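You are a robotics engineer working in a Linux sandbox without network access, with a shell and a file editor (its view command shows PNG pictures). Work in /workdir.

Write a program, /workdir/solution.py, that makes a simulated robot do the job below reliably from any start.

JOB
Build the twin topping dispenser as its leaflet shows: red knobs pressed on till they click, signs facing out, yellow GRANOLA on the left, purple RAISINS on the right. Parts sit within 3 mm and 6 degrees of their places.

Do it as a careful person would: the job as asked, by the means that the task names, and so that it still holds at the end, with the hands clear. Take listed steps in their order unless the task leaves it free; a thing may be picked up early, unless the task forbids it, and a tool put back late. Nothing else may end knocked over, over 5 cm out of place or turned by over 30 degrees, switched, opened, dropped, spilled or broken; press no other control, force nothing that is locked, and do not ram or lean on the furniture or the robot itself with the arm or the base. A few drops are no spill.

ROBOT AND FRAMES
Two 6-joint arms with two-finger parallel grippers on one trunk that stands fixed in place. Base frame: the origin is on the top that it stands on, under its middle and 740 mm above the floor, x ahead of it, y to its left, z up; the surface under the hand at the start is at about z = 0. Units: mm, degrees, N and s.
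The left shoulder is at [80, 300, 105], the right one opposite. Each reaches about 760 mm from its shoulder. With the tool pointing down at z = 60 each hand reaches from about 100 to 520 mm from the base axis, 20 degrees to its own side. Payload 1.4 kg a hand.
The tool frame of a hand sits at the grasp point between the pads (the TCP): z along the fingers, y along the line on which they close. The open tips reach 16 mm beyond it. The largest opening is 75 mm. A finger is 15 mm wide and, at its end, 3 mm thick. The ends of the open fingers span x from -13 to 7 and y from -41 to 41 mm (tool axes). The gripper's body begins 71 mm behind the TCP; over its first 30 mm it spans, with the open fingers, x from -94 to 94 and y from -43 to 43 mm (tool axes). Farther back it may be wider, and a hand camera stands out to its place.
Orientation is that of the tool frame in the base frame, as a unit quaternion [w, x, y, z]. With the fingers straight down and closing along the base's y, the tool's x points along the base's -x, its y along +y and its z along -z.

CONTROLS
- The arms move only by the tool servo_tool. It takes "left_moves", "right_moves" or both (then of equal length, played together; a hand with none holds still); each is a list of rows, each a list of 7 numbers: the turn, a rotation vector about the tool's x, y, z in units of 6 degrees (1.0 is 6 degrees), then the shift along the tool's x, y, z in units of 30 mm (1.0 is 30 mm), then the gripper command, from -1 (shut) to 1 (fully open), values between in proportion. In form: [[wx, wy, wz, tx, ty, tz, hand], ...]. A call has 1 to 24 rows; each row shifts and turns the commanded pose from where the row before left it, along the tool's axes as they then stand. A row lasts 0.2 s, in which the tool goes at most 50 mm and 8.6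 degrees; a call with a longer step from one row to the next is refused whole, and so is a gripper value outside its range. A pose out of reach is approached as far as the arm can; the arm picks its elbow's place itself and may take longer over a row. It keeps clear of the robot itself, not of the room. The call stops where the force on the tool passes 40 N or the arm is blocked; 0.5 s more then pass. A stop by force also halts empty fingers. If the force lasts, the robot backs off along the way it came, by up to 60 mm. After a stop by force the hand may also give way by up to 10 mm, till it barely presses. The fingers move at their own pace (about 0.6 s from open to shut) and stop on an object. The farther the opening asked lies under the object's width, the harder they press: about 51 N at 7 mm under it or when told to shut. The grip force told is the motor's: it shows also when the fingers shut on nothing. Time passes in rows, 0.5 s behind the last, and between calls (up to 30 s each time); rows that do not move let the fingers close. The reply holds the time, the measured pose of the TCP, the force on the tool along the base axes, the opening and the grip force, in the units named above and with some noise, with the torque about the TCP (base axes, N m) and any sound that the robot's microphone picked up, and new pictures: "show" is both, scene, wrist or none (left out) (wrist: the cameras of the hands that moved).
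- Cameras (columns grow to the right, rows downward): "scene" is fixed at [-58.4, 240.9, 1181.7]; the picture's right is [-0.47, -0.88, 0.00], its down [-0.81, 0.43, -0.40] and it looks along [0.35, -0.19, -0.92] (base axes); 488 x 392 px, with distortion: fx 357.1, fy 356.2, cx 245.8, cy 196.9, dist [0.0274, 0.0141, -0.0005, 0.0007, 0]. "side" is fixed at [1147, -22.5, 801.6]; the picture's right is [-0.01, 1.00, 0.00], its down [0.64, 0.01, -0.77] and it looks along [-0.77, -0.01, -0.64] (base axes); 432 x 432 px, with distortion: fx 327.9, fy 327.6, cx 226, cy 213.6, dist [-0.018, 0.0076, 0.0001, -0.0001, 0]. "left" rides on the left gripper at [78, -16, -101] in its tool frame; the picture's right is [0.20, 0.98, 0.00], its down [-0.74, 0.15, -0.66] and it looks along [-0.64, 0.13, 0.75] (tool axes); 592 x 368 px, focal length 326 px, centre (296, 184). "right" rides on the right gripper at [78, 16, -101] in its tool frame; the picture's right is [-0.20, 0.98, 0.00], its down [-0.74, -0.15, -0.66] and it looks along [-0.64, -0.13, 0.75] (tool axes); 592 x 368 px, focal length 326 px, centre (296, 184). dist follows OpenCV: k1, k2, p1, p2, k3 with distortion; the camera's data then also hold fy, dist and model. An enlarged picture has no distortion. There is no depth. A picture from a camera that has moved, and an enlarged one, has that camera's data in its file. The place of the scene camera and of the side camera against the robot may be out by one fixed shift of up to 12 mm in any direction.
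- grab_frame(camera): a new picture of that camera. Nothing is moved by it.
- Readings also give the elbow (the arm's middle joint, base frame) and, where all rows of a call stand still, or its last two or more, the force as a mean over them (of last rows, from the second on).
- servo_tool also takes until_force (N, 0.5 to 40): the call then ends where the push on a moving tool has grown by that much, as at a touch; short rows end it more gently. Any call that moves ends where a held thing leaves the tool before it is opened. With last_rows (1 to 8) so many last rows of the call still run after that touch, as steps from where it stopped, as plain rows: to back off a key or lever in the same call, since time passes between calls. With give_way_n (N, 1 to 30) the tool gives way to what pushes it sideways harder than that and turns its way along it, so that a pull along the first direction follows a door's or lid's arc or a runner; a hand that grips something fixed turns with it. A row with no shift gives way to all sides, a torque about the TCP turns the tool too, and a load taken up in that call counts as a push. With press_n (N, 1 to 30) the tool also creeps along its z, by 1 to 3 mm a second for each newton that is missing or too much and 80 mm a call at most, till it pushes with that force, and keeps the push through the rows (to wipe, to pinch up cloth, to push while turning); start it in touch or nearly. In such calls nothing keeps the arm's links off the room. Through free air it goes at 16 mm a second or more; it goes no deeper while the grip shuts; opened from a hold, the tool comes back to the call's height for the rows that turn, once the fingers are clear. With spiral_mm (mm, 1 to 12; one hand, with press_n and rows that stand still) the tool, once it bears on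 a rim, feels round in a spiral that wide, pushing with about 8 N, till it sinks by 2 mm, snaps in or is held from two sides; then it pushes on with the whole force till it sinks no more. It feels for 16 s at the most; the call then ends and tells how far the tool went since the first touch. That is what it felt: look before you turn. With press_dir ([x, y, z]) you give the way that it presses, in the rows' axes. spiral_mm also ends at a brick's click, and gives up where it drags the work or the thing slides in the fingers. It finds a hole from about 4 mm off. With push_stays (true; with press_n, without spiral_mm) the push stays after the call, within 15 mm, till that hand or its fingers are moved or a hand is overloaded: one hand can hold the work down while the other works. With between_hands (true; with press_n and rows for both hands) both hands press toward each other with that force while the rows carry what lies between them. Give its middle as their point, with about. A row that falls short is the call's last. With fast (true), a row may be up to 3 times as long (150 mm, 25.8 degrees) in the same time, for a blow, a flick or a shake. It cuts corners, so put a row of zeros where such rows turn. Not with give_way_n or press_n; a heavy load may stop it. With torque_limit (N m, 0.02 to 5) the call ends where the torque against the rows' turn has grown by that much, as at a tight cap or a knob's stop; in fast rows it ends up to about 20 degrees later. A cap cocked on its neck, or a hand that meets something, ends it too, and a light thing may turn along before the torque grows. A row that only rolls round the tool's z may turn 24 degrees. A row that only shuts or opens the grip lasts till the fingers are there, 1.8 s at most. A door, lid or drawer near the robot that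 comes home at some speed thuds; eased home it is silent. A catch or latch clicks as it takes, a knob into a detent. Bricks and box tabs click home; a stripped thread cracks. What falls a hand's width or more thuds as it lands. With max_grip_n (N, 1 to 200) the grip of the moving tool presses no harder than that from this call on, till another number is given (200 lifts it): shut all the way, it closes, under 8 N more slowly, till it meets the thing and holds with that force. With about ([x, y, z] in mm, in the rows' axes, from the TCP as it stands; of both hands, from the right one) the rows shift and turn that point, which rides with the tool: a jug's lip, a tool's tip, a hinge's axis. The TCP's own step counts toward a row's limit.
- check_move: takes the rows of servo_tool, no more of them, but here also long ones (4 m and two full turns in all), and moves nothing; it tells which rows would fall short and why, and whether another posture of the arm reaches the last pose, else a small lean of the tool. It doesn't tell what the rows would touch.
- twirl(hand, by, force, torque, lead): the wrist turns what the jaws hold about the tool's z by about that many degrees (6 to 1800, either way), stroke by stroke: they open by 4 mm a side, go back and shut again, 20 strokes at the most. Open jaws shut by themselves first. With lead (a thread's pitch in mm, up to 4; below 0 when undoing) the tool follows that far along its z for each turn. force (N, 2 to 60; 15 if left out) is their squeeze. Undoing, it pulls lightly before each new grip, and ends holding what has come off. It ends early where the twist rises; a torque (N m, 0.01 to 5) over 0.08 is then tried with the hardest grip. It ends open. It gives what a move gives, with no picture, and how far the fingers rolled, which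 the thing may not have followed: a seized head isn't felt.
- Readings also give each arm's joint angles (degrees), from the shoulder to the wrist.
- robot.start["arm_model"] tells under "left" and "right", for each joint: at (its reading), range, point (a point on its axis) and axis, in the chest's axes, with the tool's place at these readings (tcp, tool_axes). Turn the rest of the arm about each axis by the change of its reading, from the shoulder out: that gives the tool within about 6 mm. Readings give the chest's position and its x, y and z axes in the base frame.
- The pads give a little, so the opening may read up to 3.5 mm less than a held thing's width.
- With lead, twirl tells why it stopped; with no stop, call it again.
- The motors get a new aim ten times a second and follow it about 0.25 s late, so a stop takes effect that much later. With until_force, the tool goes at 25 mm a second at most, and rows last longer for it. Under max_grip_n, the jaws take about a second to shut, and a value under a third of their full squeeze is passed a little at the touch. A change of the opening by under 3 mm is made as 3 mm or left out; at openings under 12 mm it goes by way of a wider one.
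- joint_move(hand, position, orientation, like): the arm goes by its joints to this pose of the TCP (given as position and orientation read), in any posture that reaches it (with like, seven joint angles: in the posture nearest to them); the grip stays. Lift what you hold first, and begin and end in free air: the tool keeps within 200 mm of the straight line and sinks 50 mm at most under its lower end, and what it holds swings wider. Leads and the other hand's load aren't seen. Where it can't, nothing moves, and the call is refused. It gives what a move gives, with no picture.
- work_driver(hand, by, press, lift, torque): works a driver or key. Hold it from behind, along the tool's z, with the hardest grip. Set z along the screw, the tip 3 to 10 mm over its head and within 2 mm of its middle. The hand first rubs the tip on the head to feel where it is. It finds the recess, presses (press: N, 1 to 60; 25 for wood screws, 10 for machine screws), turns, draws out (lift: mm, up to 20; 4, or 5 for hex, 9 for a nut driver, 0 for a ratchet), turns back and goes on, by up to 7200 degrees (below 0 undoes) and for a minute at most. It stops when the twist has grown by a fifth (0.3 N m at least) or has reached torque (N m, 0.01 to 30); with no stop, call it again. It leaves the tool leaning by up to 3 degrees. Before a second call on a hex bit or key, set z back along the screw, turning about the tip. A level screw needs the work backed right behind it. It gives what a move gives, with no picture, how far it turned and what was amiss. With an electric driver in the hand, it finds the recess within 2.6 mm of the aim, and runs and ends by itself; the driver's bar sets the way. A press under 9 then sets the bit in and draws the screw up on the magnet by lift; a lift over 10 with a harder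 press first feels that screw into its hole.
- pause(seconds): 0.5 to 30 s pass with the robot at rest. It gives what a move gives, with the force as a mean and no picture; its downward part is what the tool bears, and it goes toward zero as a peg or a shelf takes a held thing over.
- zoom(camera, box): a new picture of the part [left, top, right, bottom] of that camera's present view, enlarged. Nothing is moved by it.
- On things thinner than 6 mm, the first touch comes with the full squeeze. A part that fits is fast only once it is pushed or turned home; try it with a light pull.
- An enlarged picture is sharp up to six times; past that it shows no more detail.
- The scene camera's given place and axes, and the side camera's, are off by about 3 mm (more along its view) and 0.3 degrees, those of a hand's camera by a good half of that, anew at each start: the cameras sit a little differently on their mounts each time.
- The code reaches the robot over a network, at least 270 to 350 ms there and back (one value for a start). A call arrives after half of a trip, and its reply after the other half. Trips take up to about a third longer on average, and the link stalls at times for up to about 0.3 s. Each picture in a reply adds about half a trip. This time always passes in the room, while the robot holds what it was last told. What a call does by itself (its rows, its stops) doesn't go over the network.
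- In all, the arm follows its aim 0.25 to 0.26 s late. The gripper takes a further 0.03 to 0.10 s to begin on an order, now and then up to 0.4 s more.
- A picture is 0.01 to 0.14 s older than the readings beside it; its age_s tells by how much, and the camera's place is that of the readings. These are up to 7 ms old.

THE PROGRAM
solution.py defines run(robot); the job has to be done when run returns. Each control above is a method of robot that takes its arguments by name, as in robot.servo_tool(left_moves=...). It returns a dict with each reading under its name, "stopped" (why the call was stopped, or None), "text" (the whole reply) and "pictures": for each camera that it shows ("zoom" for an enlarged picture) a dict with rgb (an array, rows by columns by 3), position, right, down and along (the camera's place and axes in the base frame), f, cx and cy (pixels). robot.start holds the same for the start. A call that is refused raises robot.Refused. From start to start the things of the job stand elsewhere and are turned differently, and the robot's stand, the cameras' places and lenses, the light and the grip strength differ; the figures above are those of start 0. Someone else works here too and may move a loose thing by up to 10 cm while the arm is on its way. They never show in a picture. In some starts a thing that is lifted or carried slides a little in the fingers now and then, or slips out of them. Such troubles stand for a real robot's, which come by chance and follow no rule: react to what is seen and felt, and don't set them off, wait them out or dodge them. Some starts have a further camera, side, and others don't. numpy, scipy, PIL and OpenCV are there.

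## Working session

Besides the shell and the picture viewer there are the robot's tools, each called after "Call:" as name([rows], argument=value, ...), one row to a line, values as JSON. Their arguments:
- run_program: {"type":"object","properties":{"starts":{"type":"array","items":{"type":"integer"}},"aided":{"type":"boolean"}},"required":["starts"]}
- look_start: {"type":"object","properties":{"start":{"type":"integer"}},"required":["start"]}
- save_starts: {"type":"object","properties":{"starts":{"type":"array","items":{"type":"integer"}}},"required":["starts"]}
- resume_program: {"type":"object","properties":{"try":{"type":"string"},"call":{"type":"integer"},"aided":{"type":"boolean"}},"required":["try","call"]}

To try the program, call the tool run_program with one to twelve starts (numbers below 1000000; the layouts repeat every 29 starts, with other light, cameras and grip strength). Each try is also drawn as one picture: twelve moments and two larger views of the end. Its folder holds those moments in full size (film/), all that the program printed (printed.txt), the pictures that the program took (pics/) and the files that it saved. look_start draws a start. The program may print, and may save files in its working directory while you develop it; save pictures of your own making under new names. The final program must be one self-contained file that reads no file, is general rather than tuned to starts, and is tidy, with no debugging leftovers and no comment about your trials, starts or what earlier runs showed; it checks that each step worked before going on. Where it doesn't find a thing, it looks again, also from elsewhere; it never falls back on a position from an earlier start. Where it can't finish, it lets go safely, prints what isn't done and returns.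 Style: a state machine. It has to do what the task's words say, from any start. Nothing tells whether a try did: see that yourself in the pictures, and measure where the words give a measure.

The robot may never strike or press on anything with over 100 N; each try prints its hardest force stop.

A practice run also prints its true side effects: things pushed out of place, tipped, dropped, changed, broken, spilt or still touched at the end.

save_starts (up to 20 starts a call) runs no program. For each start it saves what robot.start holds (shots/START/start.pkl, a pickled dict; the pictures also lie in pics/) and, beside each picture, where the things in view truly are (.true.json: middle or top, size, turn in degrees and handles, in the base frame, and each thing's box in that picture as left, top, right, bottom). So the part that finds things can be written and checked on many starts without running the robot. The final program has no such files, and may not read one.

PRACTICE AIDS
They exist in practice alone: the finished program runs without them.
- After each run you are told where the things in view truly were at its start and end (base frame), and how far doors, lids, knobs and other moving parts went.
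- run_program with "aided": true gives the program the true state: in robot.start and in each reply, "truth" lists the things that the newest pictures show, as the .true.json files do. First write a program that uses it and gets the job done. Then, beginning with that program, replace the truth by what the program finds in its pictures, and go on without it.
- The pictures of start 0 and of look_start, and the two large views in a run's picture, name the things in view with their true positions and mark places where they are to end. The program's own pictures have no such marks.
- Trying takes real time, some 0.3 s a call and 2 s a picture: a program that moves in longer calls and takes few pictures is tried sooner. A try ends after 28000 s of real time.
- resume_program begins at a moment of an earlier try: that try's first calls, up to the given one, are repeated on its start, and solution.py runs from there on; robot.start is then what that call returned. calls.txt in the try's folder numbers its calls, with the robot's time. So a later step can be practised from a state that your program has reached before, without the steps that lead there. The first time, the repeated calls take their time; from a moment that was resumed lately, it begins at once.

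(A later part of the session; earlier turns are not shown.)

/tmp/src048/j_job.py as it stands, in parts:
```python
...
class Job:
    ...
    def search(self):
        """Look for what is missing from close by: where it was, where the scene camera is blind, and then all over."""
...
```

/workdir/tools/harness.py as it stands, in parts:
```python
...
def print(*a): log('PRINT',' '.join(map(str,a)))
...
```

```bash
cd /workdir; cat src/h_plan.py | head -420
```

```text
# ---------------------------------------------------------------- room, routes and holds

ROOMY, BERTH = 45.0, 14.0
CLUTTER_HEIGHT = 170.0
STAND_OFF = 28.0
LIFT = np.array(downward((20, 10, 5)), float)
VIA_POSTURES = np.array([(-10, 85, 60), (-15, 68, 55), (-25, 55, 45), (10, 55, 55), (-45, 92, 75)], float)


def ball_gaps(balls, others):
    """For each ball, the gap to the nearest of the other balls."""
    a, b = balls[..., :3], others[..., :3]
    square = (a ** 2).sum(-1)[..., None] - 2 * a @ np.swapaxes(b, -1, -2) + (b ** 2).sum(-1)[..., None, :]
    return (np.sqrt(np.maximum(square, 0)) - others[..., None, :, 3]).min(-1) - balls[..., 3]


def thing_gaps(balls, things):
    """For each ball, the gap to the nearest of the things, up to ROOMY."""
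    rows = balls.reshape(-1, 4)
    gap, size = np.full(len(rows), ROOMY), (rows[:, :3] ** 2).sum(1)
    for thing in things:
        middle = thing.middle
        near = np.flatnonzero(size - 2 * rows[:, :3] @ middle + middle @ middle < (thing.shape.radius + ROOMY + rows[:, 3]) ** 2)
        if len(near):
            distance = thing.shape.distance(apply(inv(thing.pose), rows[near, :3]))
            gap[near] = np.minimum(gap[near], distance - rows[near, 3])
    return gap.reshape(balls.shape[:-1])


def skin_balls(shape):
    return np.c_[shape.skin, np.zeros(len(shape.skin))]


def backward(tools, out=Z):
    """The direction in which an open hand comes away from a hold."""
    return unit(out - tools[..., :3, 2])


def stand_off(arm, tool, out=Z):
    """The pose of an open hand that has come away from a hold, as far as the arm lets it."""
    tools = np.array([moved(tool, way * backward(tool, out)) for way in np.linspace(STAND_OFF, 12, 5)])
    return tools[np.argmax(np.minimum(leeway(arm.solve(tools)), 0.5))]


def lifted(q, via, share):
    """Postures with the shoulder, elbow and wrist bent by a share toward those of a via."""
    return q + share * np.isin(range(6), (1, 2, 3)) * (np.r_[0, via, 0, 0] - q)


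def spare(width, letting_go=False):
    """The opening with which a hand comes to or leaves a thing of this width."""
    return np.clip(width + (9 if letting_go else 18), NARROWEST, WIDEST)


class Chart:
    """Where the scene camera has seen bare table, and where something unknown of up to CLUTTER_HEIGHT."""

    LOW, CELL, SIZE = np.array([-400.0, -1200.0]), 4.0, (400, 600)
    UNSEEN, BARE, TAKEN = range(3)

    def __init__(self, camera):
        self.camera, self.cells = camera, np.full(self.SIZE, self.UNSEEN, np.uint8)
        self.measure()

    def measure(self):
        taken = np.uint8(self.cells == self.TAKEN)
        bulky = cv2.morphologyEx(taken, cv2.MORPH_OPEN, cv2.getStructuringElement(cv2.MORPH_ELLIPSE, (11, 11)))
        self.distances = {name: self.CELL * cv2.distanceTransform(np.uint8(free), cv2.DIST_L2, 3).clip(0, 999)
                          for name, free in dict(taken=taken == 0, bulky=bulky == 0, doubtful=self.cells == self.BARE).items()}

    def update(self, view, things):
        """What the robot hides in this view stays as it was."""
        own = np.zeros(view.sight.shape, np.uint8)
        for thing in things:
            outline = view.project(apply(thing.pose, thing.shape.hull))[0]
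            cv2.fillConvexPoly(own, cv2.convexHull(outline.round().astype(np.int32)), 1)
        own, robot = cv2.dilate(own, np.ones((13, 13))), cv2.dilate(np.uint8(view.sight < 9999), np.ones((21, 21)))
        known = robot | own
        levels = cv2.GaussianBlur(view.levels(), (0, 0), 1.0)
        slope = np.hypot(cv2.Sobel(levels, -1, 1, 0), cv2.Sobel(levels, -1, 0, 1)).max(2) / 8
        marks, _ = ndimage.label((slope > max(2.2, 7 * view.grain())) & (known == 0))
        busy = cv2.dilate(np.uint8((np.bincount(marks.ravel()) > 25)[marks] & (marks > 0)), np.ones((7, 7)))
        areas, _ = ndimage.label((busy | known) == 0)
        rim = cv2.dilate(own, np.ones((5, 5))) > own
        touching = np.bincount(areas[rim], minlength=areas.max() + 1) > 20
        blobs, _ = ndimage.label(~(touching[areas] & (areas > 0)) & (known == 0))
        hugging = np.bincount(blobs[rim], minlength=blobs.max() + 1)
        free = (np.bincount(blobs.ravel()) < 300 + 14 * hugging)[blobs] | (blobs == 0)
        seen = np.uint8(np.where(robot, self.UNSEEN, np.where(free, self.BARE, self.TAKEN)))
        grid = np.dstack([np.moveaxis(np.indices(self.SIZE), 0, -1) * self.CELL + self.LOW, np.zeros(self.SIZE)])
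        cells = cv2.remap(seen, np.float32(view.project(grid)[0]), None, cv2.INTER_NEAREST, borderValue=self.TAKEN)
        self.cells = np.where(cells == self.UNSEEN, self.cells, cells)
        self.measure()

    def gaps(self, balls, what="taken"):
        """For each ball, how far it is at least from unknown things, from the bulky ones alone, or from all that is
        doubtful, unseen table included."""
        eye = self.camera.pose[:3, 3]
        scale = eye[2] / np.maximum(eye[2] - balls[..., 2], 100)
        shadow = eye[:2] + (balls[..., :2] - eye[:2]) * scale[..., None]
        i, j = np.moveaxis(np.clip((shadow - self.LOW) / self.CELL + 0.5, 0, np.subtract(self.SIZE, 1)).astype(int), -1, 0)
        aside = self.distances[what][i, j] / scale
        if what != "doubtful":
            aside = np.maximum(aside, 130 - np.hypot(balls[..., 0] - 60, np.abs(balls[..., 1]) - 300))
        return np.maximum(aside, balls[..., 2] - CLUTTER_HEIGHT) - balls[..., 3]


class Bench:
    """What stands on the table, and how much room that leaves to the arms."""

    def __init__(self, rig):
        self.rig, self.kinds, self.things = rig, make_kinds(), []
        self.random, self.daring = np.random.default_rng(0), 0.0
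        self.taboo, self.chart, self.lost, self.busy = [], Chart(rig.cameras["scene"]), [], np.zeros((0, 3))

    def all(self, name):
        return [t for t in self.things if t.kind.name == name]

    @property
    def stand(self):
        return self.all("stand")[0]

    def body_gaps(self, balls):
        """For each posture, the gap between an arm's balls and the rest of the robot, leaving out the other arm."""
        hand, links = balls[..., :-LINK_COUNT:2, :], balls[..., -LINK_COUNT:, :]
        keep_out = np.vstack([MAST, PLATES + (0, 0, 0, 4), COLUMNS + (0, 0, 0, BERTH - self.daring)])
        return np.min([ball_gaps(hand, keep_out).min(-1),
                       ball_gaps(hand, links[..., :len(LINK_BALLS[1]), :]).min(-1) + 3 + self.daring / 2,
                       ball_gaps(links, MAST).min(-1) + 10], axis=0)

    def rooms(self, arm, q):
        """For each posture, the least gaps from the arm and its load to the things, to the body and to the other arm."""
        balls = arm.balls(q, arm.opening if arm.load is None else arm.gap)
        other = self.rig.arms[OTHER[arm.name]]
        if arm.load is not None:
            balls = np.concatenate([carry(arm.frames(q)[..., 6, :, :] @ arm.load.local, skin_balls(arm.load.shape)), balls], -2)
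        return np.stack([self.table_gaps(arm, balls), np.minimum(self.body_gaps(balls), arm.berth(q) + 10),
                         ball_gaps(balls[..., ::2, :], other.balls(other.q, other.gap)[::2]).min(-1) - 15], -1)

    def room(self, arm, q):
        return self.rooms(arm, q).min(-1)

    def table_gaps(self, arm, balls):
        """For each posture, the gap between an arm's balls and the table with all that stands on it. The shoulder
        hardly moves and needs less room."""
        gaps = np.minimum(thing_gaps(balls, [t for t in self.things if t is not arm.load]), balls[..., 2] - balls[..., 3])
        gaps[..., -LINK_COUNT] += 25
        return np.minimum(gaps, np.maximum(self.chart.gaps(balls) + 15, 12)).min(-1)

    def shortfall(self, arm, corners, ends, margin):
        """By how much a way misses the margin, which may shrink toward the ends to the room that is there."""
        q = np.vstack([corners[0], paced(arm, corners, 20)])
        if leeway(q).min() < min(leeway(q[[0, -1]]).min(), 2) - 0.5:
            return np.inf
        way = np.cumsum(np.r_[0, np.linalg.norm(np.diff(arm.reading_at(q)[:, :3, 3], axis=0), axis=1)])[:, None]
        need = np.minimum(np.minimum(ends[0] + margin / 200 * way, ends[1] + margin / 200 * (way[-1] - way)) - 2, margin)
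        return (need - self.rooms(arm, q)).max()

    def escape(self, arm, start, swing):
        """Grow a tree of small steps out of a tight spot till the way up, and outward by swing degrees, is free."""
        nodes, parents, needs, tried = [start], [0], [np.minimum(self.rooms(arm, start[None])[0] - 1.5, 14)], np.zeros(1)
        for _ in range(40):
            q = np.array(nodes)
            above = lifted(q, VIA_POSTURES[2], 1)
            above[:, 0] = np.clip(above[:, 0] + swing * SIDE[arm.name], -140, 140)
            worth = np.linalg.norm(q - above, axis=1) - 2 * np.min(needs, axis=1) + 6 * tried + self.random.normal(0, 2, len(q))
            chosen = np.argsort(worth)[:8]
            k = chosen[0]
            if self.shortfall(arm, [q[k], above[k]], (needs[k] + 2, ROOMY), 14) <= 0:
                corners = [above[k]]
                while k:
                    corners.append(q[k])
                    k = parents[k]
                return corners[::-1]
            tried[chosen] += 1
            source = np.repeat(chosen, 10)
            step = self.random.normal(0, (1.6, 1.6, 2, 3.5, 3.5, 5), (len(source), 6)) + 2 * unit(above - q)[source]
            rooms = self.rooms(arm, q[source] + np.multiply.outer((0.5, 1), step))
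            good = np.flatnonzero((rooms > np.array(needs)[source]).all((0, 2)) & (leeway(q[source] + step) > 1.5))
            nodes += list(q[source[good]] + step[good])
            parents += list(source[good])
            needs += [np.clip(rooms[1, i] - 5, needs[source[i]], 14) for i in good]
            tried = np.pad(tried, (0, len(good)))
        return [start]

    def arch(self, arm, start, goal, margin):
        """The corners of the shortest and, with a load, lowest way over the via postures that keeps the margin, or None."""
        ends, shares = self.rooms(arm, np.array([start, goal])), (0, 0.15, 0.3, 0.6, 1)
        routes = [[start, goal]]
        for via, a, b in itertools.product(VIA_POSTURES, shares, shares):
            routes += [[start, *(lifted(q, via, share) for q, share in ((start, a), (goal, b)) if share), goal]] * bool(a + b)
        routes.sort(key=lambda corners: np.linalg.norm(np.diff(corners, axis=0), axis=1).sum()
                    + 0.3 * arm.reading_at(np.array(corners))[:, 2, 3].max() * (arm.load is not None))
        return next((corners[1:] for corners in routes if self.shortfall(arm, corners, ends, margin) <= 0), None)

    def route(self, arm, goal):
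        """Corners in joint space that lead the arm to the goal with room to spare, climbing no higher than it must."""
        corners = self.arch(arm, arm.goal, goal, 26)
        if corners:
            return corners
        for swing in (0, 40):
            ways = [[q, *self.escape(arm, q, swing)] for q in (arm.goal, goal)]
            for share, margin in ((0, 22), (0.2, 22), (0.45, 22), (1, 11)):
                up, down = ([*way[:-1], way[-2] + share * (way[-1] - way[-2])] for way in ways)
                corners = self.arch(arm, up[-1], down[-1], margin)
                if corners:
                    return up[1:] + corners + down[-2::-1]
        raise Setback(f"the {arm.name} arm finds no free way")

    def viewpoints(self, arm, point, near, far):
        """Postures from which the arm's camera has the point in its picture beyond the fingers, and its places."""
        q = self.random.uniform((-120, -60, 30, -20, -75, -110), (120, 75, 160, 88, 75, 110), (12000, 6))
        cameras = arm.frames(q)[:, 6] @ arm.camera.local
        eyes = cameras[:, :3, 3].copy()
        along, distance = unit(point - eyes), np.linalg.norm(point - eyes, axis=1)
        right = unit(cross(cameras[:, :3, 1], along))
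        cameras[:, :3, :3] = np.stack([right, cross(along, right), along], -1)
        aims = np.array([turn(X, -15) @ turn(Y, a) for a in (-22, -11, 0, 11, 22)])
        q = arm.solve(cameras @ aims[np.arange(len(q)) % len(aims)] @ inv(arm.camera.local))
        good = (leeway(q) > 6) & (distance > near) & (distance < far) & (along[:, 2] < -0.05) & (eyes[:, 2] > 70)
        return q[good], eyes[good]

    def exposure(self, eye, points, balls, but):
        """How many of the points neither the things nor the balls keep from an eye."""
        points = points[~shadowed(eye, points, balls)]
        return (~obscured(eye, points, [t for t in self.things if t is not but])).sum()

    def vantage(self, arm, points, near, far, liking, postures=None):
        """The cost of the best posture from which the arm's camera sees the points, and that posture. Liking rates
        the lines of sight; the other arm is to be left room for its postures."""
        other, point = self.rig.arms[OTHER[arm.name]], points.mean(0)
        busy = other.balls(np.array([other.goal] if postures is None else postures), other.gap)
        q, eyes = self.viewpoints(arm, point, near, far)
        frame, eye = point + 40 * np.vstack([np.eye(3), -np.eye(3)]), arm.camera.pose[:3, 3]
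        covered = any(f.shape.hides(apply(inv(f.pose), eye), apply(inv(f.pose), frame)).any() for f in arm.fingers)
        if postures is not None and self.rig.sees(arm.name, frame) > 0.9 and not covered:
            q, eyes = np.vstack([q, arm.goal]), np.vstack([eyes, eye])
        way = np.linalg.norm(q - arm.goal, axis=1)
        cost = np.linalg.norm(eyes - point, axis=1) / far - liking(unit(eyes - point)) + np.minimum(way / 40, 0.6) + way / 400 \
            + np.maximum(150 - SIDE[arm.name] * eyes[:, 1], 0) / 200 * (postures is not None)
        screens = [t for t in self.things if t is not other.load and norm(t.middle - point) > 20]
        index = np.argsort(cost + 2 * obscured(point, eyes, screens))[:500]
        index = index[ball_gaps(arm.balls(q[index], arm.gap)[:, ::3], busy.reshape(-1, 4)[::3]).min(1, initial=999) > 75][:200]
        room = self.room(arm, q[index])
        index = index[room > np.clip(room.max(initial=0) - 5, 18, 30)][:60]
        blockers = np.vstack([busy[-1], FURNITURE])
        costs = [cost[k] - 4 * self.exposure(eyes[k], points, blockers, other.load) / len(points) for k in index]
        return (min(costs), q[index[np.argmin(costs)]]) if costs else (np.inf, arm.goal)

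    def base_of(self, kind, station):
        return next((base for base in self.all(kind.base) if base.station == station is not None), None)

    def seat(self, kind, station):
        """Where a part belongs, following the part that it sits on."""
        place, base = self.stand.pose @ shift(STATIONS[station], 0, 0), self.base_of(kind, station)
        if base is None:
            return place @ kind.seat
        own = base.kind.twin(base.pose, place @ base.kind.seat) @ inv(base.kind.seat)
        step = (apply(own, kind.seat[:3, 3]) - apply(place, kind.seat[:3, 3])) * ((0.5, 0.5, 1) if kind.name == "cover" else 1)
        yaw = 0 if base.kind.name == "wheel" else yaw_of(inv(place) @ own)
        at = apply(place, kind.seat[:3, 3]) + step
        seat = place @ turn(Z, yaw) @ kind.seat
        return moved(seat, at - seat[:3, 3])

    @contextlib.contextmanager
    def supposing(self, thing, station):
        """For a while, take a part to be in its seat."""
        local, thing.pose = thing.local, self.seat(thing.kind, station)
        try:
            yield
        finally:
            thing.local = local

    def free_spots(self, thing, count=7):
        """Spots on the table, far apart, with room for the thing and a hand."""
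        grid = np.array([(x, y, 25, 0) for x in range(100, 561, 20) for y in range(-640, 641, 20)], float)
        others = [t for t in self.things if t is not thing]
        size = 0.8 * thing.shape.radius + norm(thing.shape.middle[:2])
        gap = np.min([thing_gaps(grid + (0, 0, 0, size), others), ball_gaps(grid, FURNITURE) - size - 25,
                      self.chart.gaps(grid, "doubtful") - size - 10], axis=0)
        spots = []
        worth = np.where(gap > min(12, gap.max() - 1), gap, -999)
        worth -= np.maximum(200 - np.linalg.norm(grid[:, None, :2] - self.busy[:, :2], axis=2).min(1, initial=999), 0)
        while len(spots) < count and worth.max() > -500:
            middle = 1 if len(spots) < 4 else 0.1
            spots.append(grid[np.argmax(worth - middle * 0.25 * np.abs(grid[:, 1]) - 0.1 * np.abs(grid[:, 0] - 300)), :2])
            worth[np.linalg.norm(grid[:, :2] - spots[-1], axis=1) < 90] = -999
        return spots


class Site:
    """A place where a thing may be taken or left. For each arm and hold it tells the cost, and the twin pose of the
    thing and the way that suit best."""

    def __init__(self, bench, thing, holds, pose=None, station=None, ways=None):
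        kind = thing.kind
        self.bench, self.thing, self.station = bench, thing, station
        self.others = [t for t in bench.things if t is not thing]
        self.own_ways = ways is None and station is not None
        self.pose = pose if station is None else bench.seat(kind, station) @ (kind.lean if self.own_ways else np.eye(4))
        self.ways = ways = kind.ways if self.own_ways else LIFT if ways is None else ways
        if station is not None:
            ways = ways @ bench.stand.pose[:3, :3].T
        self.out = unit(ways[0, -3] - ways[0, -2])
        self.lenience = 3.0 * (np.arange(len(holds)) == 0) * thing.carried
        poses, widths, costs = (np.array(c) for c in zip(*holds))
        twin, way, hold = np.indices((len(kind.symmetry), len(ways), len(holds))).reshape(3, -1)
        tools = self.pose @ kind.symmetry[twin] @ poses[hold]
        self.shoving = plan_push(bench, thing, station, 17).cost if self.own_ways and kind.name == "pan" else 0
        extra = 0.5 * costs[hold] + np.array([self.way_cost(w) for w in ways])[way]
        total = np.array([self.rate(arm, tools, widths[hold], ways[way], hold, extra) for arm in bench.rig.arms.values()])
        total = total.reshape(2, -1, len(holds))
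        self.cost, best = total.min(1), total.argmin(1)
        self.twin, self.way = kind.symmetry[best // len(ways)], best % len(ways)

    def way_cost(self, way):
        """A high release costs a little and a short one a push; the load has to pass the loose things and start in free air."""
        if not self.own_ways:
            return 0.0
        balls = carry(np.array([moved(self.pose, o) for o in np.linspace(way[0], way[1], 5)]), skin_balls(self.thing.shape))
        loose = [t for t in self.others if t.parent is None and t is not self.bench.stand]
        gap = min(thing_gaps(balls, loose).min(), thing_gaps(balls[0], self.others).min() + 4,
                  ball_gaps(balls, FURNITURE).min())
        push = 4 + min(self.shoving, 60) if norm(way[-1, :2]) > 8 else 0
        return 0.08 * way[-1, 2] + push + (max(15 - gap, 0) / 8) ** 2 if gap > 4 else np.inf

    def rate(self, arm, tools, widths, ways, holds, extra):
        bench, held = self.bench, moved(tools, ways[:, -1])
        index = np.flatnonzero((tools[:, 2, 2] < 0.3) & np.isfinite(extra))
        index = index[leeway(arm.solve(held[index])) > 0.5]
        away, offsets = backward(tools[index], self.out), ways[index]
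        stops = [moved(held[index], d * away) for d in (0, 12, STAND_OFF)] \
            + [moved(tools[index], offset) for offset in (offsets[:, 0], offsets[:, :2].mean(1), offsets[:, 1], offsets[:, -1])]
        q = arm.solve(np.stack(stops, 1))
        least = (leeway(q) + bench.daring * np.array([0, 0.15, 0.5, 0, 0, 0, 0])).min(1)
        sight = apply(inv(arm.mount), (self.pose[:3, 3] - tools[index, :3, 3])[:, None] @ tools[index, :3, :3])[:, 0]
        cost = extra[index] + (np.maximum(16 - least, 0) / 9) ** 2 + (q[:, 0, 5] / 130) ** 2 + (q[:, 0, 4] / 110) ** 2 \
            + 2 * ramp(np.abs(sight[:, 1]) / sight[:, 2].clip(1), 0.4, 0.8) ** 2
        if self.own_ways and self.thing.kind.name == "knob":
            led = q[:, 0] + arm.bend(q[:, 0], self.pose[:3, 3]) @ bench.stand.pose[:3, :3] @ (26 * THRUST)
            cost += (np.maximum(np.maximum(led - HIGH, LOW - led).max(1), 0) / 7) ** 2 \
                + 5 * ramp(-bench.body_gaps(arm.balls(led, 0.0)), -15, 20)
        for failed in (posture for who, posture in bench.taboo if who is arm):
            cost += 6 * np.exp(-((q - failed) ** 2).sum(-1).min(1) / 15 ** 2)
        opening = np.where(np.arange(len(stops)) < 3, spare(widths[index], self.station is not None)[:, None],
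                           np.where(widths[index] > 0, widths[index], NARROWEST)[:, None])
        keep = least > 2 - np.maximum(self.lenience[holds[index]] / 2, bench.daring / 16)
        for part in (slice(0, 1), slice(1, None)):
            if part.start:
                keep &= best_few(np.where(keep, cost, np.inf), holds[index], 6)
            index, q, cost, opening = index[keep], q[keep], cost[keep], opening[keep]
            balls = arm.balls(q[:, part], opening[:, part])
            slack = np.minimum(balls[..., 3], 12) / 2
            gap = (thing_gaps(balls, self.others) - slack).min((1, 2), initial=99)
            gap = np.minimum(gap, bench.body_gaps(balls).min(1) - 3)
            floor = (balls[..., 2] - balls[..., 3] - slack).min((1, 2), initial=99)
            own = balls[:, :3 - part.start, :-LINK_COUNT]
            local = apply(inv(self.pose), own[..., :3] - ways[index, -1, None, None])
            fits = (self.thing.shape.distance(local) - own[..., 3]).min((1, 2), initial=99) > 0.7
            berth = arm.berth(q[:, part]).min(1)
            cost += 0.7 * (np.maximum(8 - gap, 0) / 5) ** 2 + 7 * ramp(-berth, -12, 6)
            for what, most, start in (("taken", 3, -8), ("bulky", 9, 0)):
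                cost += most * ramp(-bench.chart.gaps(balls, what).min((1, 2), initial=99), start, 30)
            lenience = self.lenience[holds[index]]
            keep = (gap + lenience > 0.5) & (floor + lenience > -0.5) & (berth + lenience > -8) & (fits | (lenience > 0))
        total = np.full(len(tools), np.inf)
        total[index[keep]] = cost[keep]
        return total


def best_few(cost, groups, count):
    """Which costs are among the lowest few of their group."""
    order = np.lexsort((cost, groups))
    rank = np.arange(len(order)) - np.searchsorted(groups[order], groups[order])
    return (rank < count)[np.argsort(order)]


class Move:
    """One arm takes a thing with one hold at one site and leaves it at another."""

    def __init__(self, cost, source, target, side, number, holds):
        self.cost, self.thing, self.target = cost, target.thing, target
        self.arm = list(target.bench.rig.arms.values())[side]
        self.hold, self.width = holds[number][:2]
        self.twin = target.twin[side, number]
        self.way = target.ways[target.way[side, number]]
        if target.own_ways:
            self.twin = self.thing.kind.lean @ self.twin
        if source is not None:
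            self.hold, self.twin = source.twin[side, number] @ self.hold, self.twin @ inv(source.twin[side, number])


RELAY_COST = 4.0


def plan_push(bench, thing, station, short):
    """The move in which a hand pushes a pan home."""
    holds, start = thing.kind.pushes, -short - 6
    way = np.array([(0, start, 20), (0, start, 0), (0, start / 2, 0), (0, 0, 0)])
    site = Site(bench, thing, holds, station=station, ways=way[None])
    return Move(site.cost.min(), None, site, *np.unravel_index(site.cost.argmin(), site.cost.shape), holds)


def attitudes_down():
    return np.array([around @ turn(Y, 180 - lean) @ roll for lean in range(5, 78, 12)
                     for around in turns(Z, 18) for roll in turns(Z, 12)])


def plan_drop(bench, arm):
    """A tool pose in which the load, however it hangs, is as upright as may be and just above a free spot."""
    load, attitudes = arm.load, attitudes_down()
    hang = attitudes @ load.local
    bottom = carry(hang, skin_balls(load.shape))[..., 2].min(1)
    hand = carry(attitudes, arm.hand_balls(arm.gap + 12))
    lowest = np.minimum((hand[..., 2] - hand[..., 3]).min(1) - 2, bottom)
    middles = hang[:, :2, :3] @ load.shape.middle + hang[:, :2, 3]
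    tools = np.concatenate([moved(attitudes, np.c_[spot - middles, 2 - lowest]) for spot in bench.free_spots(load)])
    cost = np.resize(0.3 * (bottom - lowest) - 10 * hang[:, 2, 2], len(tools))
```

```bash
cd /workdir; sed -n 420,533p src/h_plan.py; grep -n "def sign_shape" -A12 src/c_models.py; grep -n "def rack_shape" -A12 src/c_models.py; grep -n "def hopper_shape" -A22 src/c_models.py
```

```text
    cost = np.resize(0.3 * (bottom - lowest) - 10 * hang[:, 2, 2], len(tools))
    q = arm.solve(np.stack([tools, moved(tools, STAND_OFF * Z)], 1))
    order = np.argsort(cost)
    order = order[leeway(q[order]).min(1) > 5][:300]
    order = order[bench.room(arm, q[order, 1]) > 12]
    if not len(order):
        raise Setback(f"there is no place for the {load.kind.name}")
    return tools[order[0]]


def plan_brace(bench, pusher, posture, station):
    """Tool poses, fingertips and forces with which one arm can hold the stand down while the other presses a knob,
    the best first."""
    arm, knob = bench.rig.arms[OTHER[pusher.name]], bench.seat(bench.kinds["knob"], station)[:3, 3]
    lead = pusher.bend(posture, knob) @ bench.stand.pose[:3, :3] @ THRUST
    busy = pusher.balls(posture + np.outer((0, 18, 36), lead), 40.0).reshape(-1, 4)
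    spots = np.array([(x, y, 85) for x in (-116, 0, 116) for y in (-22, 10, 42)] + [(x, -68, 9) for x in (-120, 0, 120)], float)
    worth = (1 - 0.55 * ramp(np.abs(spots[:, 0] - 1.5 * STATIONS[station]), 0, 230)) * (1 - 0.3 * ramp(spots[:, 1], 0, 50))
    attitudes = attitudes_down()
    fingers = carry(attitudes, arm.hand_balls(0.0)[:2 * len(FINGER_BALLS)])
    lowest = fingers[np.arange(len(fingers)), np.argmin(fingers[..., 2] - fingers[..., 3], axis=1)]
    spot, attitude = np.indices((len(spots), len(attitudes))).reshape(2, -1)
    tips = apply(bench.stand.pose, spots)[spot]
    tools = moved(attitudes[attitude], tips - lowest[attitude, :3] + lowest[attitude, 3:] * Z)
    q = arm.solve(np.stack([moved(tools, 9 * Z), moved(tools, STAND_OFF * Z)], 1))
    index = np.flatnonzero(leeway(q).min(1) > 4)
    bend = -arm.bend(q[index, 0], tips[index])[..., 2]
    force = np.minimum(22 / np.abs(bend).max(1), 25)
    led = q[index, 0] + 1.4 * force[:, None] * bend
    cost = (np.maximum(10 - leeway(led), 0) / 6) ** 2 + (q[index, 0, 5] / 130) ** 2 - worth[spot[index]] * force / 4
    order = np.argsort(cost)
    order = order[(cost[order] < -0.5) & (leeway(led[order]) > 1)]
    for part in np.array_split(order, len(order) // 40 + 1):
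        for postures in (led, q[index, 0], q[index, 1]):
            balls = arm.balls(postures[part], 0.0)[:, ::2]
            gaps = ball_gaps(balls, busy[::2]) + 40 * (np.linalg.norm(balls[..., :3] - arm.shoulder[:3, 3], axis=2) < 120)
            part = part[gaps.min(1, initial=99) > 28]
        balls = arm.balls(q[index[part]], 0.0)
        part = part[np.all(np.minimum(bench.table_gaps(arm, balls), bench.body_gaps(balls)) > (6.5, 10), axis=1)]
        part = part[bench.body_gaps(arm.balls(led[part], 0.0)) > 0]
        if len(part):
            yield tools[index[part[0]]], tips[index[part[0]]], force[part[0]]


def plan_move(bench, thing, station, carrier=None, width=None, patience=6.0):
    """The first move that brings the thing to its seat, by way of the table if it has to be taken anew.
    With no station, the move that puts it on a free spot."""
    holds = thing.kind.holds if carrier is None else [(inv(thing.local), width, 0.0)]
    source = Site(bench, thing, holds, thing.pose) if carrier is None else None
    taking = source.cost if source else np.array([[0 if arm is carrier else np.inf] for arm in bench.rig.arms.values()])

    def best_move(target, rest):
        total = taking + target.cost[:, :len(taking.T)] + rest
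        return Move(total.min(), source, target, *np.unravel_index(total.argmin(), total.shape), holds)

    def spots():
        return [Site(bench, thing, holds, flat(x, y, yaw) @ rest) for x, y in bench.free_spots(thing)
                for rest in (thing.kind.rests if thing.tumbled else thing.kind.perches) for period in [thing.kind.period(rest)]
                for yaw in np.arange(0, period - 1, 45 if period > 180 else 30)]

    if station is None:
        return min((best_move(site, 0) for site in spots()), key=lambda move: move.cost)
    seat = Site(bench, thing, holds, station=station)
    direct, unbraced = best_move(seat, 0), np.zeros((2, 1))
    if thing.kind.name == "knob" and np.isfinite(direct.cost):
        if not next(plan_brace(bench, direct.arm, direct.arm.solve(seat.pose @ direct.twin @ direct.hold), station), None):
            unbraced[list(SIDE).index(direct.arm.name)] = 2 * RELAY_COST
            direct = best_move(seat, unbraced)
    penalty = RELAY_COST * (1 + thing.relays + (thing.kind.name in SIGNS))
    if direct.cost < patience + penalty - RELAY_COST or np.isinf(taking).all():
        return direct
    if carrier is not None:
        holds = holds + thing.kind.holds
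        seat = Site(bench, thing, holds, station=station)
    relays = spots()
    costs = np.array([site.cost.ravel() for site in relays])
    rest = (costs + (seat.cost + unbraced).ravel()).min(1) + penalty
    hops = np.array([(costs + row).min(1) for row in costs]) + penalty
    for _ in range(2):
        rest = np.minimum(rest, (hops + rest).min(1))
    return min([direct] + [best_move(site, value) for site, value in zip(relays, rest)], key=lambda move: move.cost)


def plan_rescue(bench):
    """A move for a sign or cover that the hoppers, once in their seats, would shut off from both hands; or None."""
    def cost(thing):
        return Site(bench, thing, thing.kind.holds, thing.pose).cost.min()

    hoppers, bench.busy = bench.all("hopper"), bench.stand.middle[None]
    for thing in [t for name in (*SIGNS, "cover") for t in bench.all(name) if t.parent is None and not t.relays]:
        with bench.supposing(hoppers[0], 0), bench.supposing(hoppers[-1], 1):
            later = cost(thing)
        if later > 2 * RELAY_COST:
            move = plan_move(bench, thing, None)
            if move.cost < later - RELAY_COST:
                return move
    bench.busy = np.zeros((0, 3))
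    return None


def plan_clearing(bench, plan, cost, thing, station):
    """A move that takes away the loose part which makes a plan cost so much, or None."""
    bench.busy = np.array([thing.middle, apply(bench.seat(thing.kind, station), thing.shape.middle)])
    options = []
    loose = [t for t in bench.things if t.parent is None or t.kind.name == "cover" and thing.parent is not None]
    for blocker in [t for t in loose if t is not thing and t.kind.holds and t.relays < 3]:
        if np.linalg.norm(bench.busy - blocker.middle, axis=1).min() < 150 + blocker.shape.radius:
            things, bench.things = bench.things, [t for t in bench.things if t is not blocker]
            eased, bench.things = plan().cost, things
            if eased + 2 * RELAY_COST < cost:
                move = plan_move(bench, blocker, None)
                options.append((eased + move.cost + 2 * RELAY_COST, move))
    total, move = min(options, key=lambda pair: pair[0], default=(np.inf, None))
    return move if total < cost else None
97:def sign_shape(tint):
98-    s = Shape(tint)
99-    s.box((-25, 25), (-2, 2), (0, 36))
100-    return s.finish()
101-
102-
103-def cover_shape():
104-    s = Shape("dark")
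105-    s.box((-48, 48), (-48, 48), (7, 10.2))
106-    s.box((-42.7, 42.7), (-42.7, 42.7), (0, 7))
107-    s.lathe([(12.7, 10.2), (11.7, 10.2), (11.7, 29), (10.4, 31), (0, 31)])
108-    s.rod(11.7, (10.2, 29))
109-    return s.finish()
112:def rack_shape():
113-    s = Shape("dark")
114-    s.box((-34.5, 34.5), (-42, 42), (0, 3.6))
115-    for y, side in itertools.product((-26, 26), (1, -1)):
116-        rail = [(2.5, 3.6), (6.7, 3.6), (6.7, 13.2), (3.8, 13.2), (2.5, 11.3)]
117-        s.piece(prism(rail, 0, (-28.8, 28.8)), shift(0, y, 0) @ mirror(1, side))
118-    return s.finish()
119-
120-
121-def leaflet_shape():
122-    s = Shape("paper")
123-    s.box((-210, 210), (0, 2), (0, 297), at=turn(X, -30))
124-    s.piece(prism([(8, 0), (210, 0), (130, 205)], 0, (-140, 140)), edges=False, tinted=False)
81:def hopper_shape():
82-    s = Shape("clear")
83-    funnel = np.array([(a - d, b * (a - d), z) for a, z in ((29, 27.7), (48, 49.5)) for d in (0, 2.5) for b in (-1, 1)])
84-    for quarter in turns(Z, 4):
85-        s.box((45.5, 48), (-48, 45.5), (49.5, 106), at=quarter, clear=True)
86-        s.piece(funnel, quarter, clear=True)
87-        s.box((26.5, 29), (-29, 26.5), (7.8, 27.7), at=quarter, clear=True, tinted=False)
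88-        s.box((29, 32.5), (-32.5, 29), (11.7, 16.2), at=quarter, tinted=False)
89-    corner_plates(s, 12, 0, 3, tinted=False)
90-    s.box((-30, 30), (-55.8, -48), (64.4, 67.4), tinted=False)
91-    for side in BOTH_SIDES:
92-        s.box((26.7, 30), (-54, -48), (67.4, 92.3), at=side, tinted=False)
93-        s.box((21.6, 30), (-55.8, -54), (67.4, 92.3), at=side, tinted=False)
94-    return s.finish()
95-
96-
97-def sign_shape(tint):
98-    s = Shape(tint)
99-    s.box((-25, 25), (-2, 2), (0, 36))
100-    return s.finish()
101-
102-
103-def cover_shape():
```

```bash
cd /workdir; head -3 runs/048_start147/calls.txt; awk '{print}' runs/048_start147/calls.txt | grep -n "" | sed -n 1,2p; python - <<'E'
import re
for s,(a,b) in {'147':(1270,1345)}.items():
    for l in open(f'/workdir/runs/048_start{s}/calls.txt'):
        m=re.search(r'(\d+\.?\d*) s',l)
        if m and a<float(m.group(1))<b: print(l.rstrip()[:150])
E
```

```text
1 7.4 s servo_tool
2 10.8 s servo_tool
3 11.2 s zoom
1:1 7.4 s servo_tool
2:2 10.8 s servo_tool
718 1271.5 s servo_tool
719 1271.8 s grab_frame
720 1272.6 s check_move
721 1276.5 s servo_tool
722 1280.6 s servo_tool
723 1281.0 s grab_frame
724 1284.7 s servo_tool
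725 1285.7 s servo_tool
726 1286.1 s grab_frame
727 1286.6 s zoom
728 1288.9 s servo_tool
729 1289.9 s servo_tool
730 1290.9 s servo_tool
731 1291.2 s grab_frame
732 1291.8 s zoom
733 1293.7 s servo_tool
734 1295.3 s servo_tool
735 1296.3 s servo_tool
736 1296.7 s grab_frame
737 1297.2 s zoom
738 1300.0 s servo_tool
739 1300.4 s grab_frame
740 1300.9 s zoom
741 1303.3 s servo_tool
742 1304.3 s servo_tool
743 1305.4 s servo_tool
744 1305.7 s grab_frame
745 1306.2 s zoom
746 1308.4 s servo_tool
747 1310.0 s servo_tool
748 1311.1 s servo_tool
749 1311.4 s grab_frame
750 1311.9 s zoom
751 1314.7 s servo_tool
752 1315.7 s servo_tool
753 1317.7 s servo_tool
754 1318.1 s grab_frame
755 1318.5 s zoom
756 1322.9 s check_move
757 1323.3 s check_move
758 1329.6 s servo_tool
759 1330.0 s grab_frame
760 1330.6 s zoom
761 1334.3 s servo_tool
762 1335.3 s servo_tool
763 1335.7 s grab_frame
764 1337.5 s servo_tool
765 1339.1 s servo_tool
766 1340.1 s servo_tool
767 1341.7 s servo_tool
768 1343.3 s servo_tool
769 1343.6 s grab_frame
```

```bash
cd /workdir; sed -n 769,800p runs/048_start147/calls.txt; cat tools/mont.py; ls runs/048_start147/pics | sort -n | tail -130 | head -40 | tr '\n' ' '; python - <<'E'
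for s in ('146','147'):
    n=0
    out=[]
    for l in open(f'/workdir/runs/048_start{s}/calls.txt'):
        p=l.split()
        if p[3] in('grab_frame','zoom'):
            n+=1; out.append((n,p[0],p[1],p[3]))
    print(s,len(out))
E
ls runs/048_start147/pics | wc -l; ls runs/048_start146/pics | wc -l
```

```text
769 1343.6 s grab_frame
770 1347.5 s check_move
771 1354.6 s servo_tool
772 1355.6 s servo_tool
773 1355.9 s grab_frame
774 1358.7 s servo_tool
775 1359.7 s servo_tool
776 1360.7 s servo_tool
777 1361.0 s grab_frame
778 1363.0 s servo_tool
779 1364.0 s servo_tool
780 1365.5 s servo_tool
781 1367.4 s servo_tool
782 1367.7 s grab_frame
783 1368.4 s zoom
784 1368.8 s zoom
785 1375.1 s servo_tool
786 1379.8 s servo_tool
787 1385.8 s servo_tool
788 1387.5 s servo_tool
789 1387.8 s zoom
790 1388.4 s zoom
791 1388.9 s zoom
792 1389.5 s zoom
793 1390.0 s zoom
794 1390.5 s zoom
795 1391.1 s zoom
796 1391.6 s zoom
797 1392.2 s zoom
798 1401.7 s servo_tool
799 1403.3 s servo_tool
800 1403.6 s grab_frame
import sys, cv2, numpy as np
def mont(files, out, cols=2, scale=1.0, gain=1.0):
    ims=[]
    for f in files:
        im = cv2.imread(f) if isinstance(f,str) else f
        if scale!=1: im=cv2.resize(im,None,fx=scale,fy=scale,interpolation=cv2.INTER_CUBIC if scale>1 else cv2.INTER_AREA)
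        if gain!=1: im=(255*(im/255.)**(1/gain)).astype(np.uint8)
        im=im.copy()
        if isinstance(f,str): cv2.putText(im,f.split('/')[-1][:-4],(3,12),cv2.FONT_HERSHEY_SIMPLEX,0.45,(0,255,255),1)
        ims.append(im)
    h=max(i.shape[0] for i in ims); w=max(i.shape[1] for i in ims)
    rows=(len(ims)+cols-1)//cols
    M=np.zeros((rows*h,cols*w,3),np.uint8)
    for k,i in enumerate(ims):
        M[(k//cols)*h:(k//cols)*h+i.shape[0],(k%cols)*w:(k%cols)*w+i.shape[1]]=i
    cv2.imwrite(out,M)
if __name__=='__main__':
    mont(sys.argv[5:],sys.argv[1],int(sys.argv[2]),float(sys.argv[3]),float(sys.argv[4]))
1064_zoom.json 1064_zoom.png 1065_zoom.json 1065_zoom.png 1066_zoom.json 1066_zoom.png 1067_zoom.json 1067_zoom.png 1070_right.json 1070_right.png 1071_zoom.json 1071_zoom.png 1072_right.json 1072_right.png 1074_right.json 1074_right.png 1075_zoom.json 1075_zoom.png 1078_zoom.json 1078_zoom.png 1079_zoom.json 1079_zoom.png 1080_zoom.json 1080_zoom.png 1081_zoom.json 1081_zoom.png 1082_zoom.json 1082_zoom.png 1083_zoom.json 1083_zoom.png 1084_zoom.json 1084_zoom.png 1085_zoom.json 1085_zoom.png 1086_zoom.json 1086_zoom.png 1089_right.json 1089_right.png 1090_zoom.json 1090_zoom.png 146 493
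147 501
1010
994
```

```bash
cd /workdir; P=runs/048_start147/pics; python tools/mont.py v/a.png 3 0.9 1.3 $P/763_right.png $P/769_right.png $P/773_right.png $P/777_right.png $P/782_right.png $P/783_zoom.png; cat $P/777_right.json; echo; cat src/f_rig.py
```

```text
# ---------------------------------------------------------------- talking to the robot

TRAVEL, CREEP = 38.0, 9.0
TRIM_LIMIT = np.array([2, 2.5, 2.5, 6, 5, 5])


class Setback(Exception):
    """A step didn't work out; the text says why."""


def resample(corners, count):
    """Points at even steps of the index along a chain of corners."""
    corners = np.asarray(corners, float)
    return np.column_stack([np.interp(count, np.arange(len(corners)), column) for column in corners.T])


def paced(arm, corners, pace):
    """Joint readings, one for each row, that follow the corners at up to pace mm a row and ease in and out."""
    index = np.linspace(0, len(corners) - 1, 24 * len(corners) - 23)
    q = resample(corners, index)
    T = arm.reading_at(q)
    way = np.linalg.norm(np.diff(T[:, :3, 3], axis=0), axis=1)
    angle = np.degrees(np.linalg.norm(np.diff(T[:, :3, :3], axis=0), axis=(1, 2))) / np.sqrt(2)
    effort = np.max([way, 5.0 * angle, 4.0 * np.abs(np.diff(q, axis=0)).max(1)], axis=0) / pace
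    effort = np.cumsum(np.r_[0, effort + 1e-6])
    for count in itertools.count(1):
        steps = np.minimum(np.minimum(np.arange(count) + 1, count - np.arange(count)) / 2.5, 1)
        if steps.sum() >= effort[-1]:
            return resample(corners, np.interp(np.cumsum(steps) / steps.sum() * effort[-1], effort, index))


def split_long_steps(starts, poses):
    """Each arm's poses, with more put in where a step is longer than a row may be, and the index of each."""
    index, filled = [], {arm: [] for arm in poses}
    for k in range(len(next(iter(poses.values())))):
        steps = {arm: (p[k - 1] if k else starts[arm], p[k]) for arm, p in poses.items()}
        count = int(max(np.max(np.divide(apart(*step), (48, 8.3))) for step in steps.values())) + 1
        index += [k] * count
        for arm, step in steps.items():
            filled[arm] += [blend(*step, (n + 1) / count) for n in range(count)]
    return filled, index


def rows_through(arm, poses, opening):
    steps = [twist(inv(a) @ b) for a, b in itertools.pairwise([arm.aim, *poses])]
    return [[*(s[:3] / 6).tolist(), *(s[3:] / 30).tolist(), 2 * float(opening) / WIDEST - 1] for s in steps]


class Rig:
    """Both arms and all cameras."""

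    def __init__(self, robot):
        self.robot, self.belief = robot, Belief()
        shapes = finger_shape(), guarded_shape()
        self.arms = {name: Arm(name, self.belief, robot.start, *shapes) for name in SIDE}
        self.cameras = {name: arm.camera for name, arm in self.arms.items()}
        self.lenses = {name: (p["f"], np.array([p["cx"], p["cy"]]), np.array(p["rgb"].shape[1::-1]))
                       for name, p in robot.start["pictures"].items()}
        self.snaps = 0
        self.fixed = [name for name in self.lenses if name not in SIDE]
        for name in self.fixed:
            self.cameras[name] = Node(camera_pose(robot.start["pictures"][name]))
            self.belief.doubt(self.cameras[name], (0.3, 0.3, 0.3, 8, 8, 9))

    def call(self, control, **arguments):
        try:
            reply = getattr(self.robot, control)(**arguments)
        except self.robot.Refused as refusal:
            raise Setback(f"{control} was refused: {refusal}")
        self.snaps += bool(re.search(r"heard.*(snap|click)", reply["text"]))
        for name, arm in self.arms.items():
            if name + "_position" in reply:
                arm.read(reply)
        return reply

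    def play(self, paths, pushing=False):
        """Send each arm through its joint readings, one a row. Under a push the command lies far from the hand, so it
        is kept when a row falls a little short."""
        count = max(len(path) for path in paths.values())
        paths = {arm: np.asarray(path)[np.minimum(np.arange(count), len(path) - 1)] for arm, path in paths.items()}
        poses, index = split_long_steps({arm: arm.aim for arm in paths}, {arm: arm.commands(q) for arm, q in paths.items()})
        for first in range(0, len(index), 24):
            part = slice(first, first + 24)
            moves = {arm.name + "_moves": rows_through(arm, poses[arm][part], arm.opening) for arm in paths}
            reply = self.call("servo_tool", **moves)
            short = "out of reach" in reply["text"]
            for arm, q in paths.items():
                arm.adrift |= short
                arm.aim, arm.goal = poses[arm][part][-1], q[index[part][-1]]
                arm.trail = [*arm.trail, *q[index[part]]][-60:]
            if reply["stopped"] or short and not pushing:
                for arm in self.arms.values() if reply["stopped"] else paths:
                    arm.rest()
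                    arm.jolted, arm.adrift = arm.jolted or arm in paths, True
                raise Setback(f"the move stopped: {reply['stopped'] or 'out of reach'}")

    def allows(self, arm, postures, opening):
        """Whether the robot would let the arm go through these postures without meeting its own body. If it bars
        the way there from early on, that tells nothing against them."""
        way = resample([arm.goal, lifted(arm.goal, VIA_POSTURES[0], 1), lifted(postures[0], VIA_POSTURES[0], 1), postures[0]],
                       np.linspace(0, 3, 25 - len(postures))[1:])
        rows = rows_through(arm, arm.reading_at(np.vstack([way, postures])), opening)
        text = self.call("check_move", **{arm.name + "_moves": rows})["text"]
        short = re.search(r"fall short: row ([\d, ]+).*body", text)
        barred = {int(row) for row in short[1].split(",")} if short else set()
        return max(barred, default=0) <= len(way) or barred >= {*range(2 * len(way) // 3, len(way) + 1)}

    def move(self, routes, pace=TRAVEL, slack=15.0):
        """Take each arm from where it is through the corners of its route, to within slack mm."""
        self.play({arm: paced(arm, [arm.goal, *route], pace) for arm, route in routes.items()})
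        for arm in routes:
            if arm.lag() > slack + 40 * arm.adrift:
                arm.jolted = arm.adrift = True
                raise Setback(f"the {arm.name} arm is held back")
            if pace == TRAVEL:
                arm.catch_up()

    def line(self, arm, T, pace=CREEP, slack=15.0):
        """Take the hand straight to a pose."""
        start = arm.frames(arm.goal)[6]
        way, angle = apart(start, T)
        q = arm.solve(np.array([blend(start, T, s) for s in np.linspace(0, 1, int(way / 10 + angle / 3) + 2)[1:]]))
        if leeway(q).min() < -1:
            raise Setback(f"the {arm.name} arm doesn't reach")
        self.move({arm: q}, pace, slack)

    def settle(self, arm, within, tries=3):
        """Trim the command till the hand is within so many mm of its goal."""
        for _ in range(tries):
            if arm.stray() < within:
                break
            arm.trim = np.clip(arm.trim + 0.55 * (arm.goal - arm.q), -TRIM_LIMIT, TRIM_LIMIT)
            self.play({arm: [arm.goal]})

    def bear(self, push, force, sways=()):
        """Bring a push to a force and sway it, and tell whether the robot lets the command go that far."""
        arm, goals = push.arm, push.goals(force, [np.zeros(3), *sways])
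        path = np.vstack([paced(arm, [arm.goal, goals[0]], CREEP), goals[1:]])
        rows = rows_through(arm, arm.trimmed(path[-24:]), arm.opening)
        if "fall short: row" in self.call("check_move", **{arm.name + "_moves": rows})["text"]:
            return False
        self.play({arm: path}, pushing=True)
        return True

    def relax(self, push):
        """Take a push back, unless the robot has done that itself at a stop."""
        arm = push.arm
        if not arm.jolted:
            with contextlib.suppress(Setback):
                self.play({arm: paced(arm, [arm.goal, push.rest], 2 * CREEP)}, pushing=True)
        arm.trail, arm.jolted = push.trail, False

    def grip(self, arm, opening):
        arm.opening = float(np.clip(opening, 0, WIDEST))
        self.play({arm: [arm.goal]})

    def blockers(self, camera):
        """Balls of the robot that stand in a camera's way; its own fingers are modelled as shapes."""
        return np.vstack([FURNITURE] + [arm.balls(arm.q, arm.gap) for arm in self.arms.values() if arm.name != camera])

    def pixels(self, camera, points):
        f, centre, _ = self.lenses[camera]
        c = apply(inv(self.cameras[camera].pose), points)
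        return centre + f * c[..., :2] / np.maximum(c[..., 2:], 1.0)

    def sees(self, camera, points):
        """The share of the points that lie in a camera's picture and clear of the robot."""
        pixels, eye = self.pixels(camera, points), self.cameras[camera].pose[:3, 3]
        inside = np.all((pixels > 0) & (pixels < self.lenses[camera][2]), axis=1)
        return float((inside & ~shadowed(eye, points, self.blockers(camera))).mean())

    def picture(self, camera, box=None):
        if box is None:
            picture = self.call("grab_frame", camera=camera)["pictures"][camera]
        else:
            picture = self.call("zoom", camera=camera, box=[int(b) for b in box])["pictures"]["zoom"]
        if camera in self.arms:
            self.arms[camera].read_picture(picture)
        return picture

    def view(self, camera, points=None):
        """A view of all that a hand's camera sees, or one enlarged on the points; None if they are out of sight."""
        box = None
        if points is not None:
            size = self.lenses[camera][2]
            pixels = np.clip(self.pixels(camera, points), 0, size)
            if np.ptp(pixels, axis=0).min() < 6:
                return None
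            span = size * np.clip(((np.ptp(pixels, axis=0) + 8) / size).max(), 1 / 6, 0.98)
            corner = np.clip((pixels.min(0) + pixels.max(0) - span) / 2, 0, size - span)
            box = (*corner, *(corner + span))
        return View(self.picture(camera, box), self.cameras[camera], self.blockers(camera))

    def panorama(self, camera, points, detail):
        """One view, with detail pixels to the mm, pieced together from enlargements that cover the points."""
        f, centre, size = self.lenses[camera]
        scale = max(detail * self.cameras[camera].pose[2, 3] / f, 1.1)
        pixels = self.pixels(camera, points)
        pixels = pixels[np.all((pixels > 0) & (pixels < size), axis=1)]
        low, high, span = pixels.min(0), pixels.max(0), size / scale
        counts = np.ceil((high - low) / (0.94 * span)).astype(int)
        rgb = np.zeros((*(scale * (high - low)).astype(int)[::-1], 3), np.uint8)
        filled = np.zeros(rgb.shape[:2], bool)
        for tile in sorted(itertools.product(*map(range, counts)), key=lambda tile: norm(tile - (counts - 1) / 2)):
            middle = low + (np.array(tile) + 0.5) * (high - low) / counts
            if np.all(np.abs(pixels - middle) < span / 2, axis=1).any():
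                corner = np.clip(middle - span / 2, 0, size - span)
                part = self.picture(camera, (*corner, *(corner + span)))
                k = scale * f / part["f"]
                offset = scale * (centre - low) - 0.5 - k * (np.array([part["cx"], part["cy"]]) - 0.5)
                piece = cv2.warpAffine(part["rgb"], np.c_[k * np.eye(2), offset], rgb.shape[1::-1], None, cv2.INTER_LINEAR)
                own = cv2.erode(np.uint8(piece.any(2)), np.ones((5, 5))) > 0
                both = own & filled
                gain = np.median((rgb[both] + 1.0) / (piece[both] + 1.0), axis=0) if both.sum() > 200 else 1.0
                rgb[own], filled = np.clip(piece[own] * gain, 0, 255), filled | own
        rgb[~filled] = np.median(rgb[filled][::9], axis=0)
        cx, cy = scale * (centre - low)
        return View({"rgb": rgb, "f": scale * f, "cx": cx, "cy": cy}, self.cameras[camera], self.blockers(camera))[ WARN:0@0.018] global loadsave.cpp:275 findDecoder imread_('runs/048_start147/pics/763_right.png'): can't open/read file: check file path/integrity
Traceback (most recent call last):
  File "/workdir/tools/mont.py", line 18, in <module>
    mont(sys.argv[5:],sys.argv[1],int(sys.argv[2]),float(sys.argv[3]),float(sys.argv[4]))
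    ~~~~^^^^^^^^^^^^^^^^^^^^^^^^^^^^^^^^^^^^^^^^^^^^^^^^^^^^^^^^^^^^^^^^^^^^^^^^^^^^^^^^^
  File "/workdir/tools/mont.py", line 6, in mont
    if scale!=1: im=cv2.resize(im,None,fx=scale,fy=scale,interpolation=cv2.INTER_CUBIC if scale>1 else cv2.INTER_AREA)
                    ~~~~~~~~~~^^^^^^^^^^^^^^^^^^^^^^^^^^^^^^^^^^^^^^^^^^^^^^^^^^^^^^^^^^^^^^^^^^^^^^^^^^^^^^^^^^^^^^^^
cv2.error: OpenCV(4.12.0) /io/opencv/modules/imgproc/src/resize.cpp:4208: error: (-215:Assertion failed) !ssize.empty() in function 'resize'

cat: runs/048_start147/pics/777_right.json: No such file or directory
```

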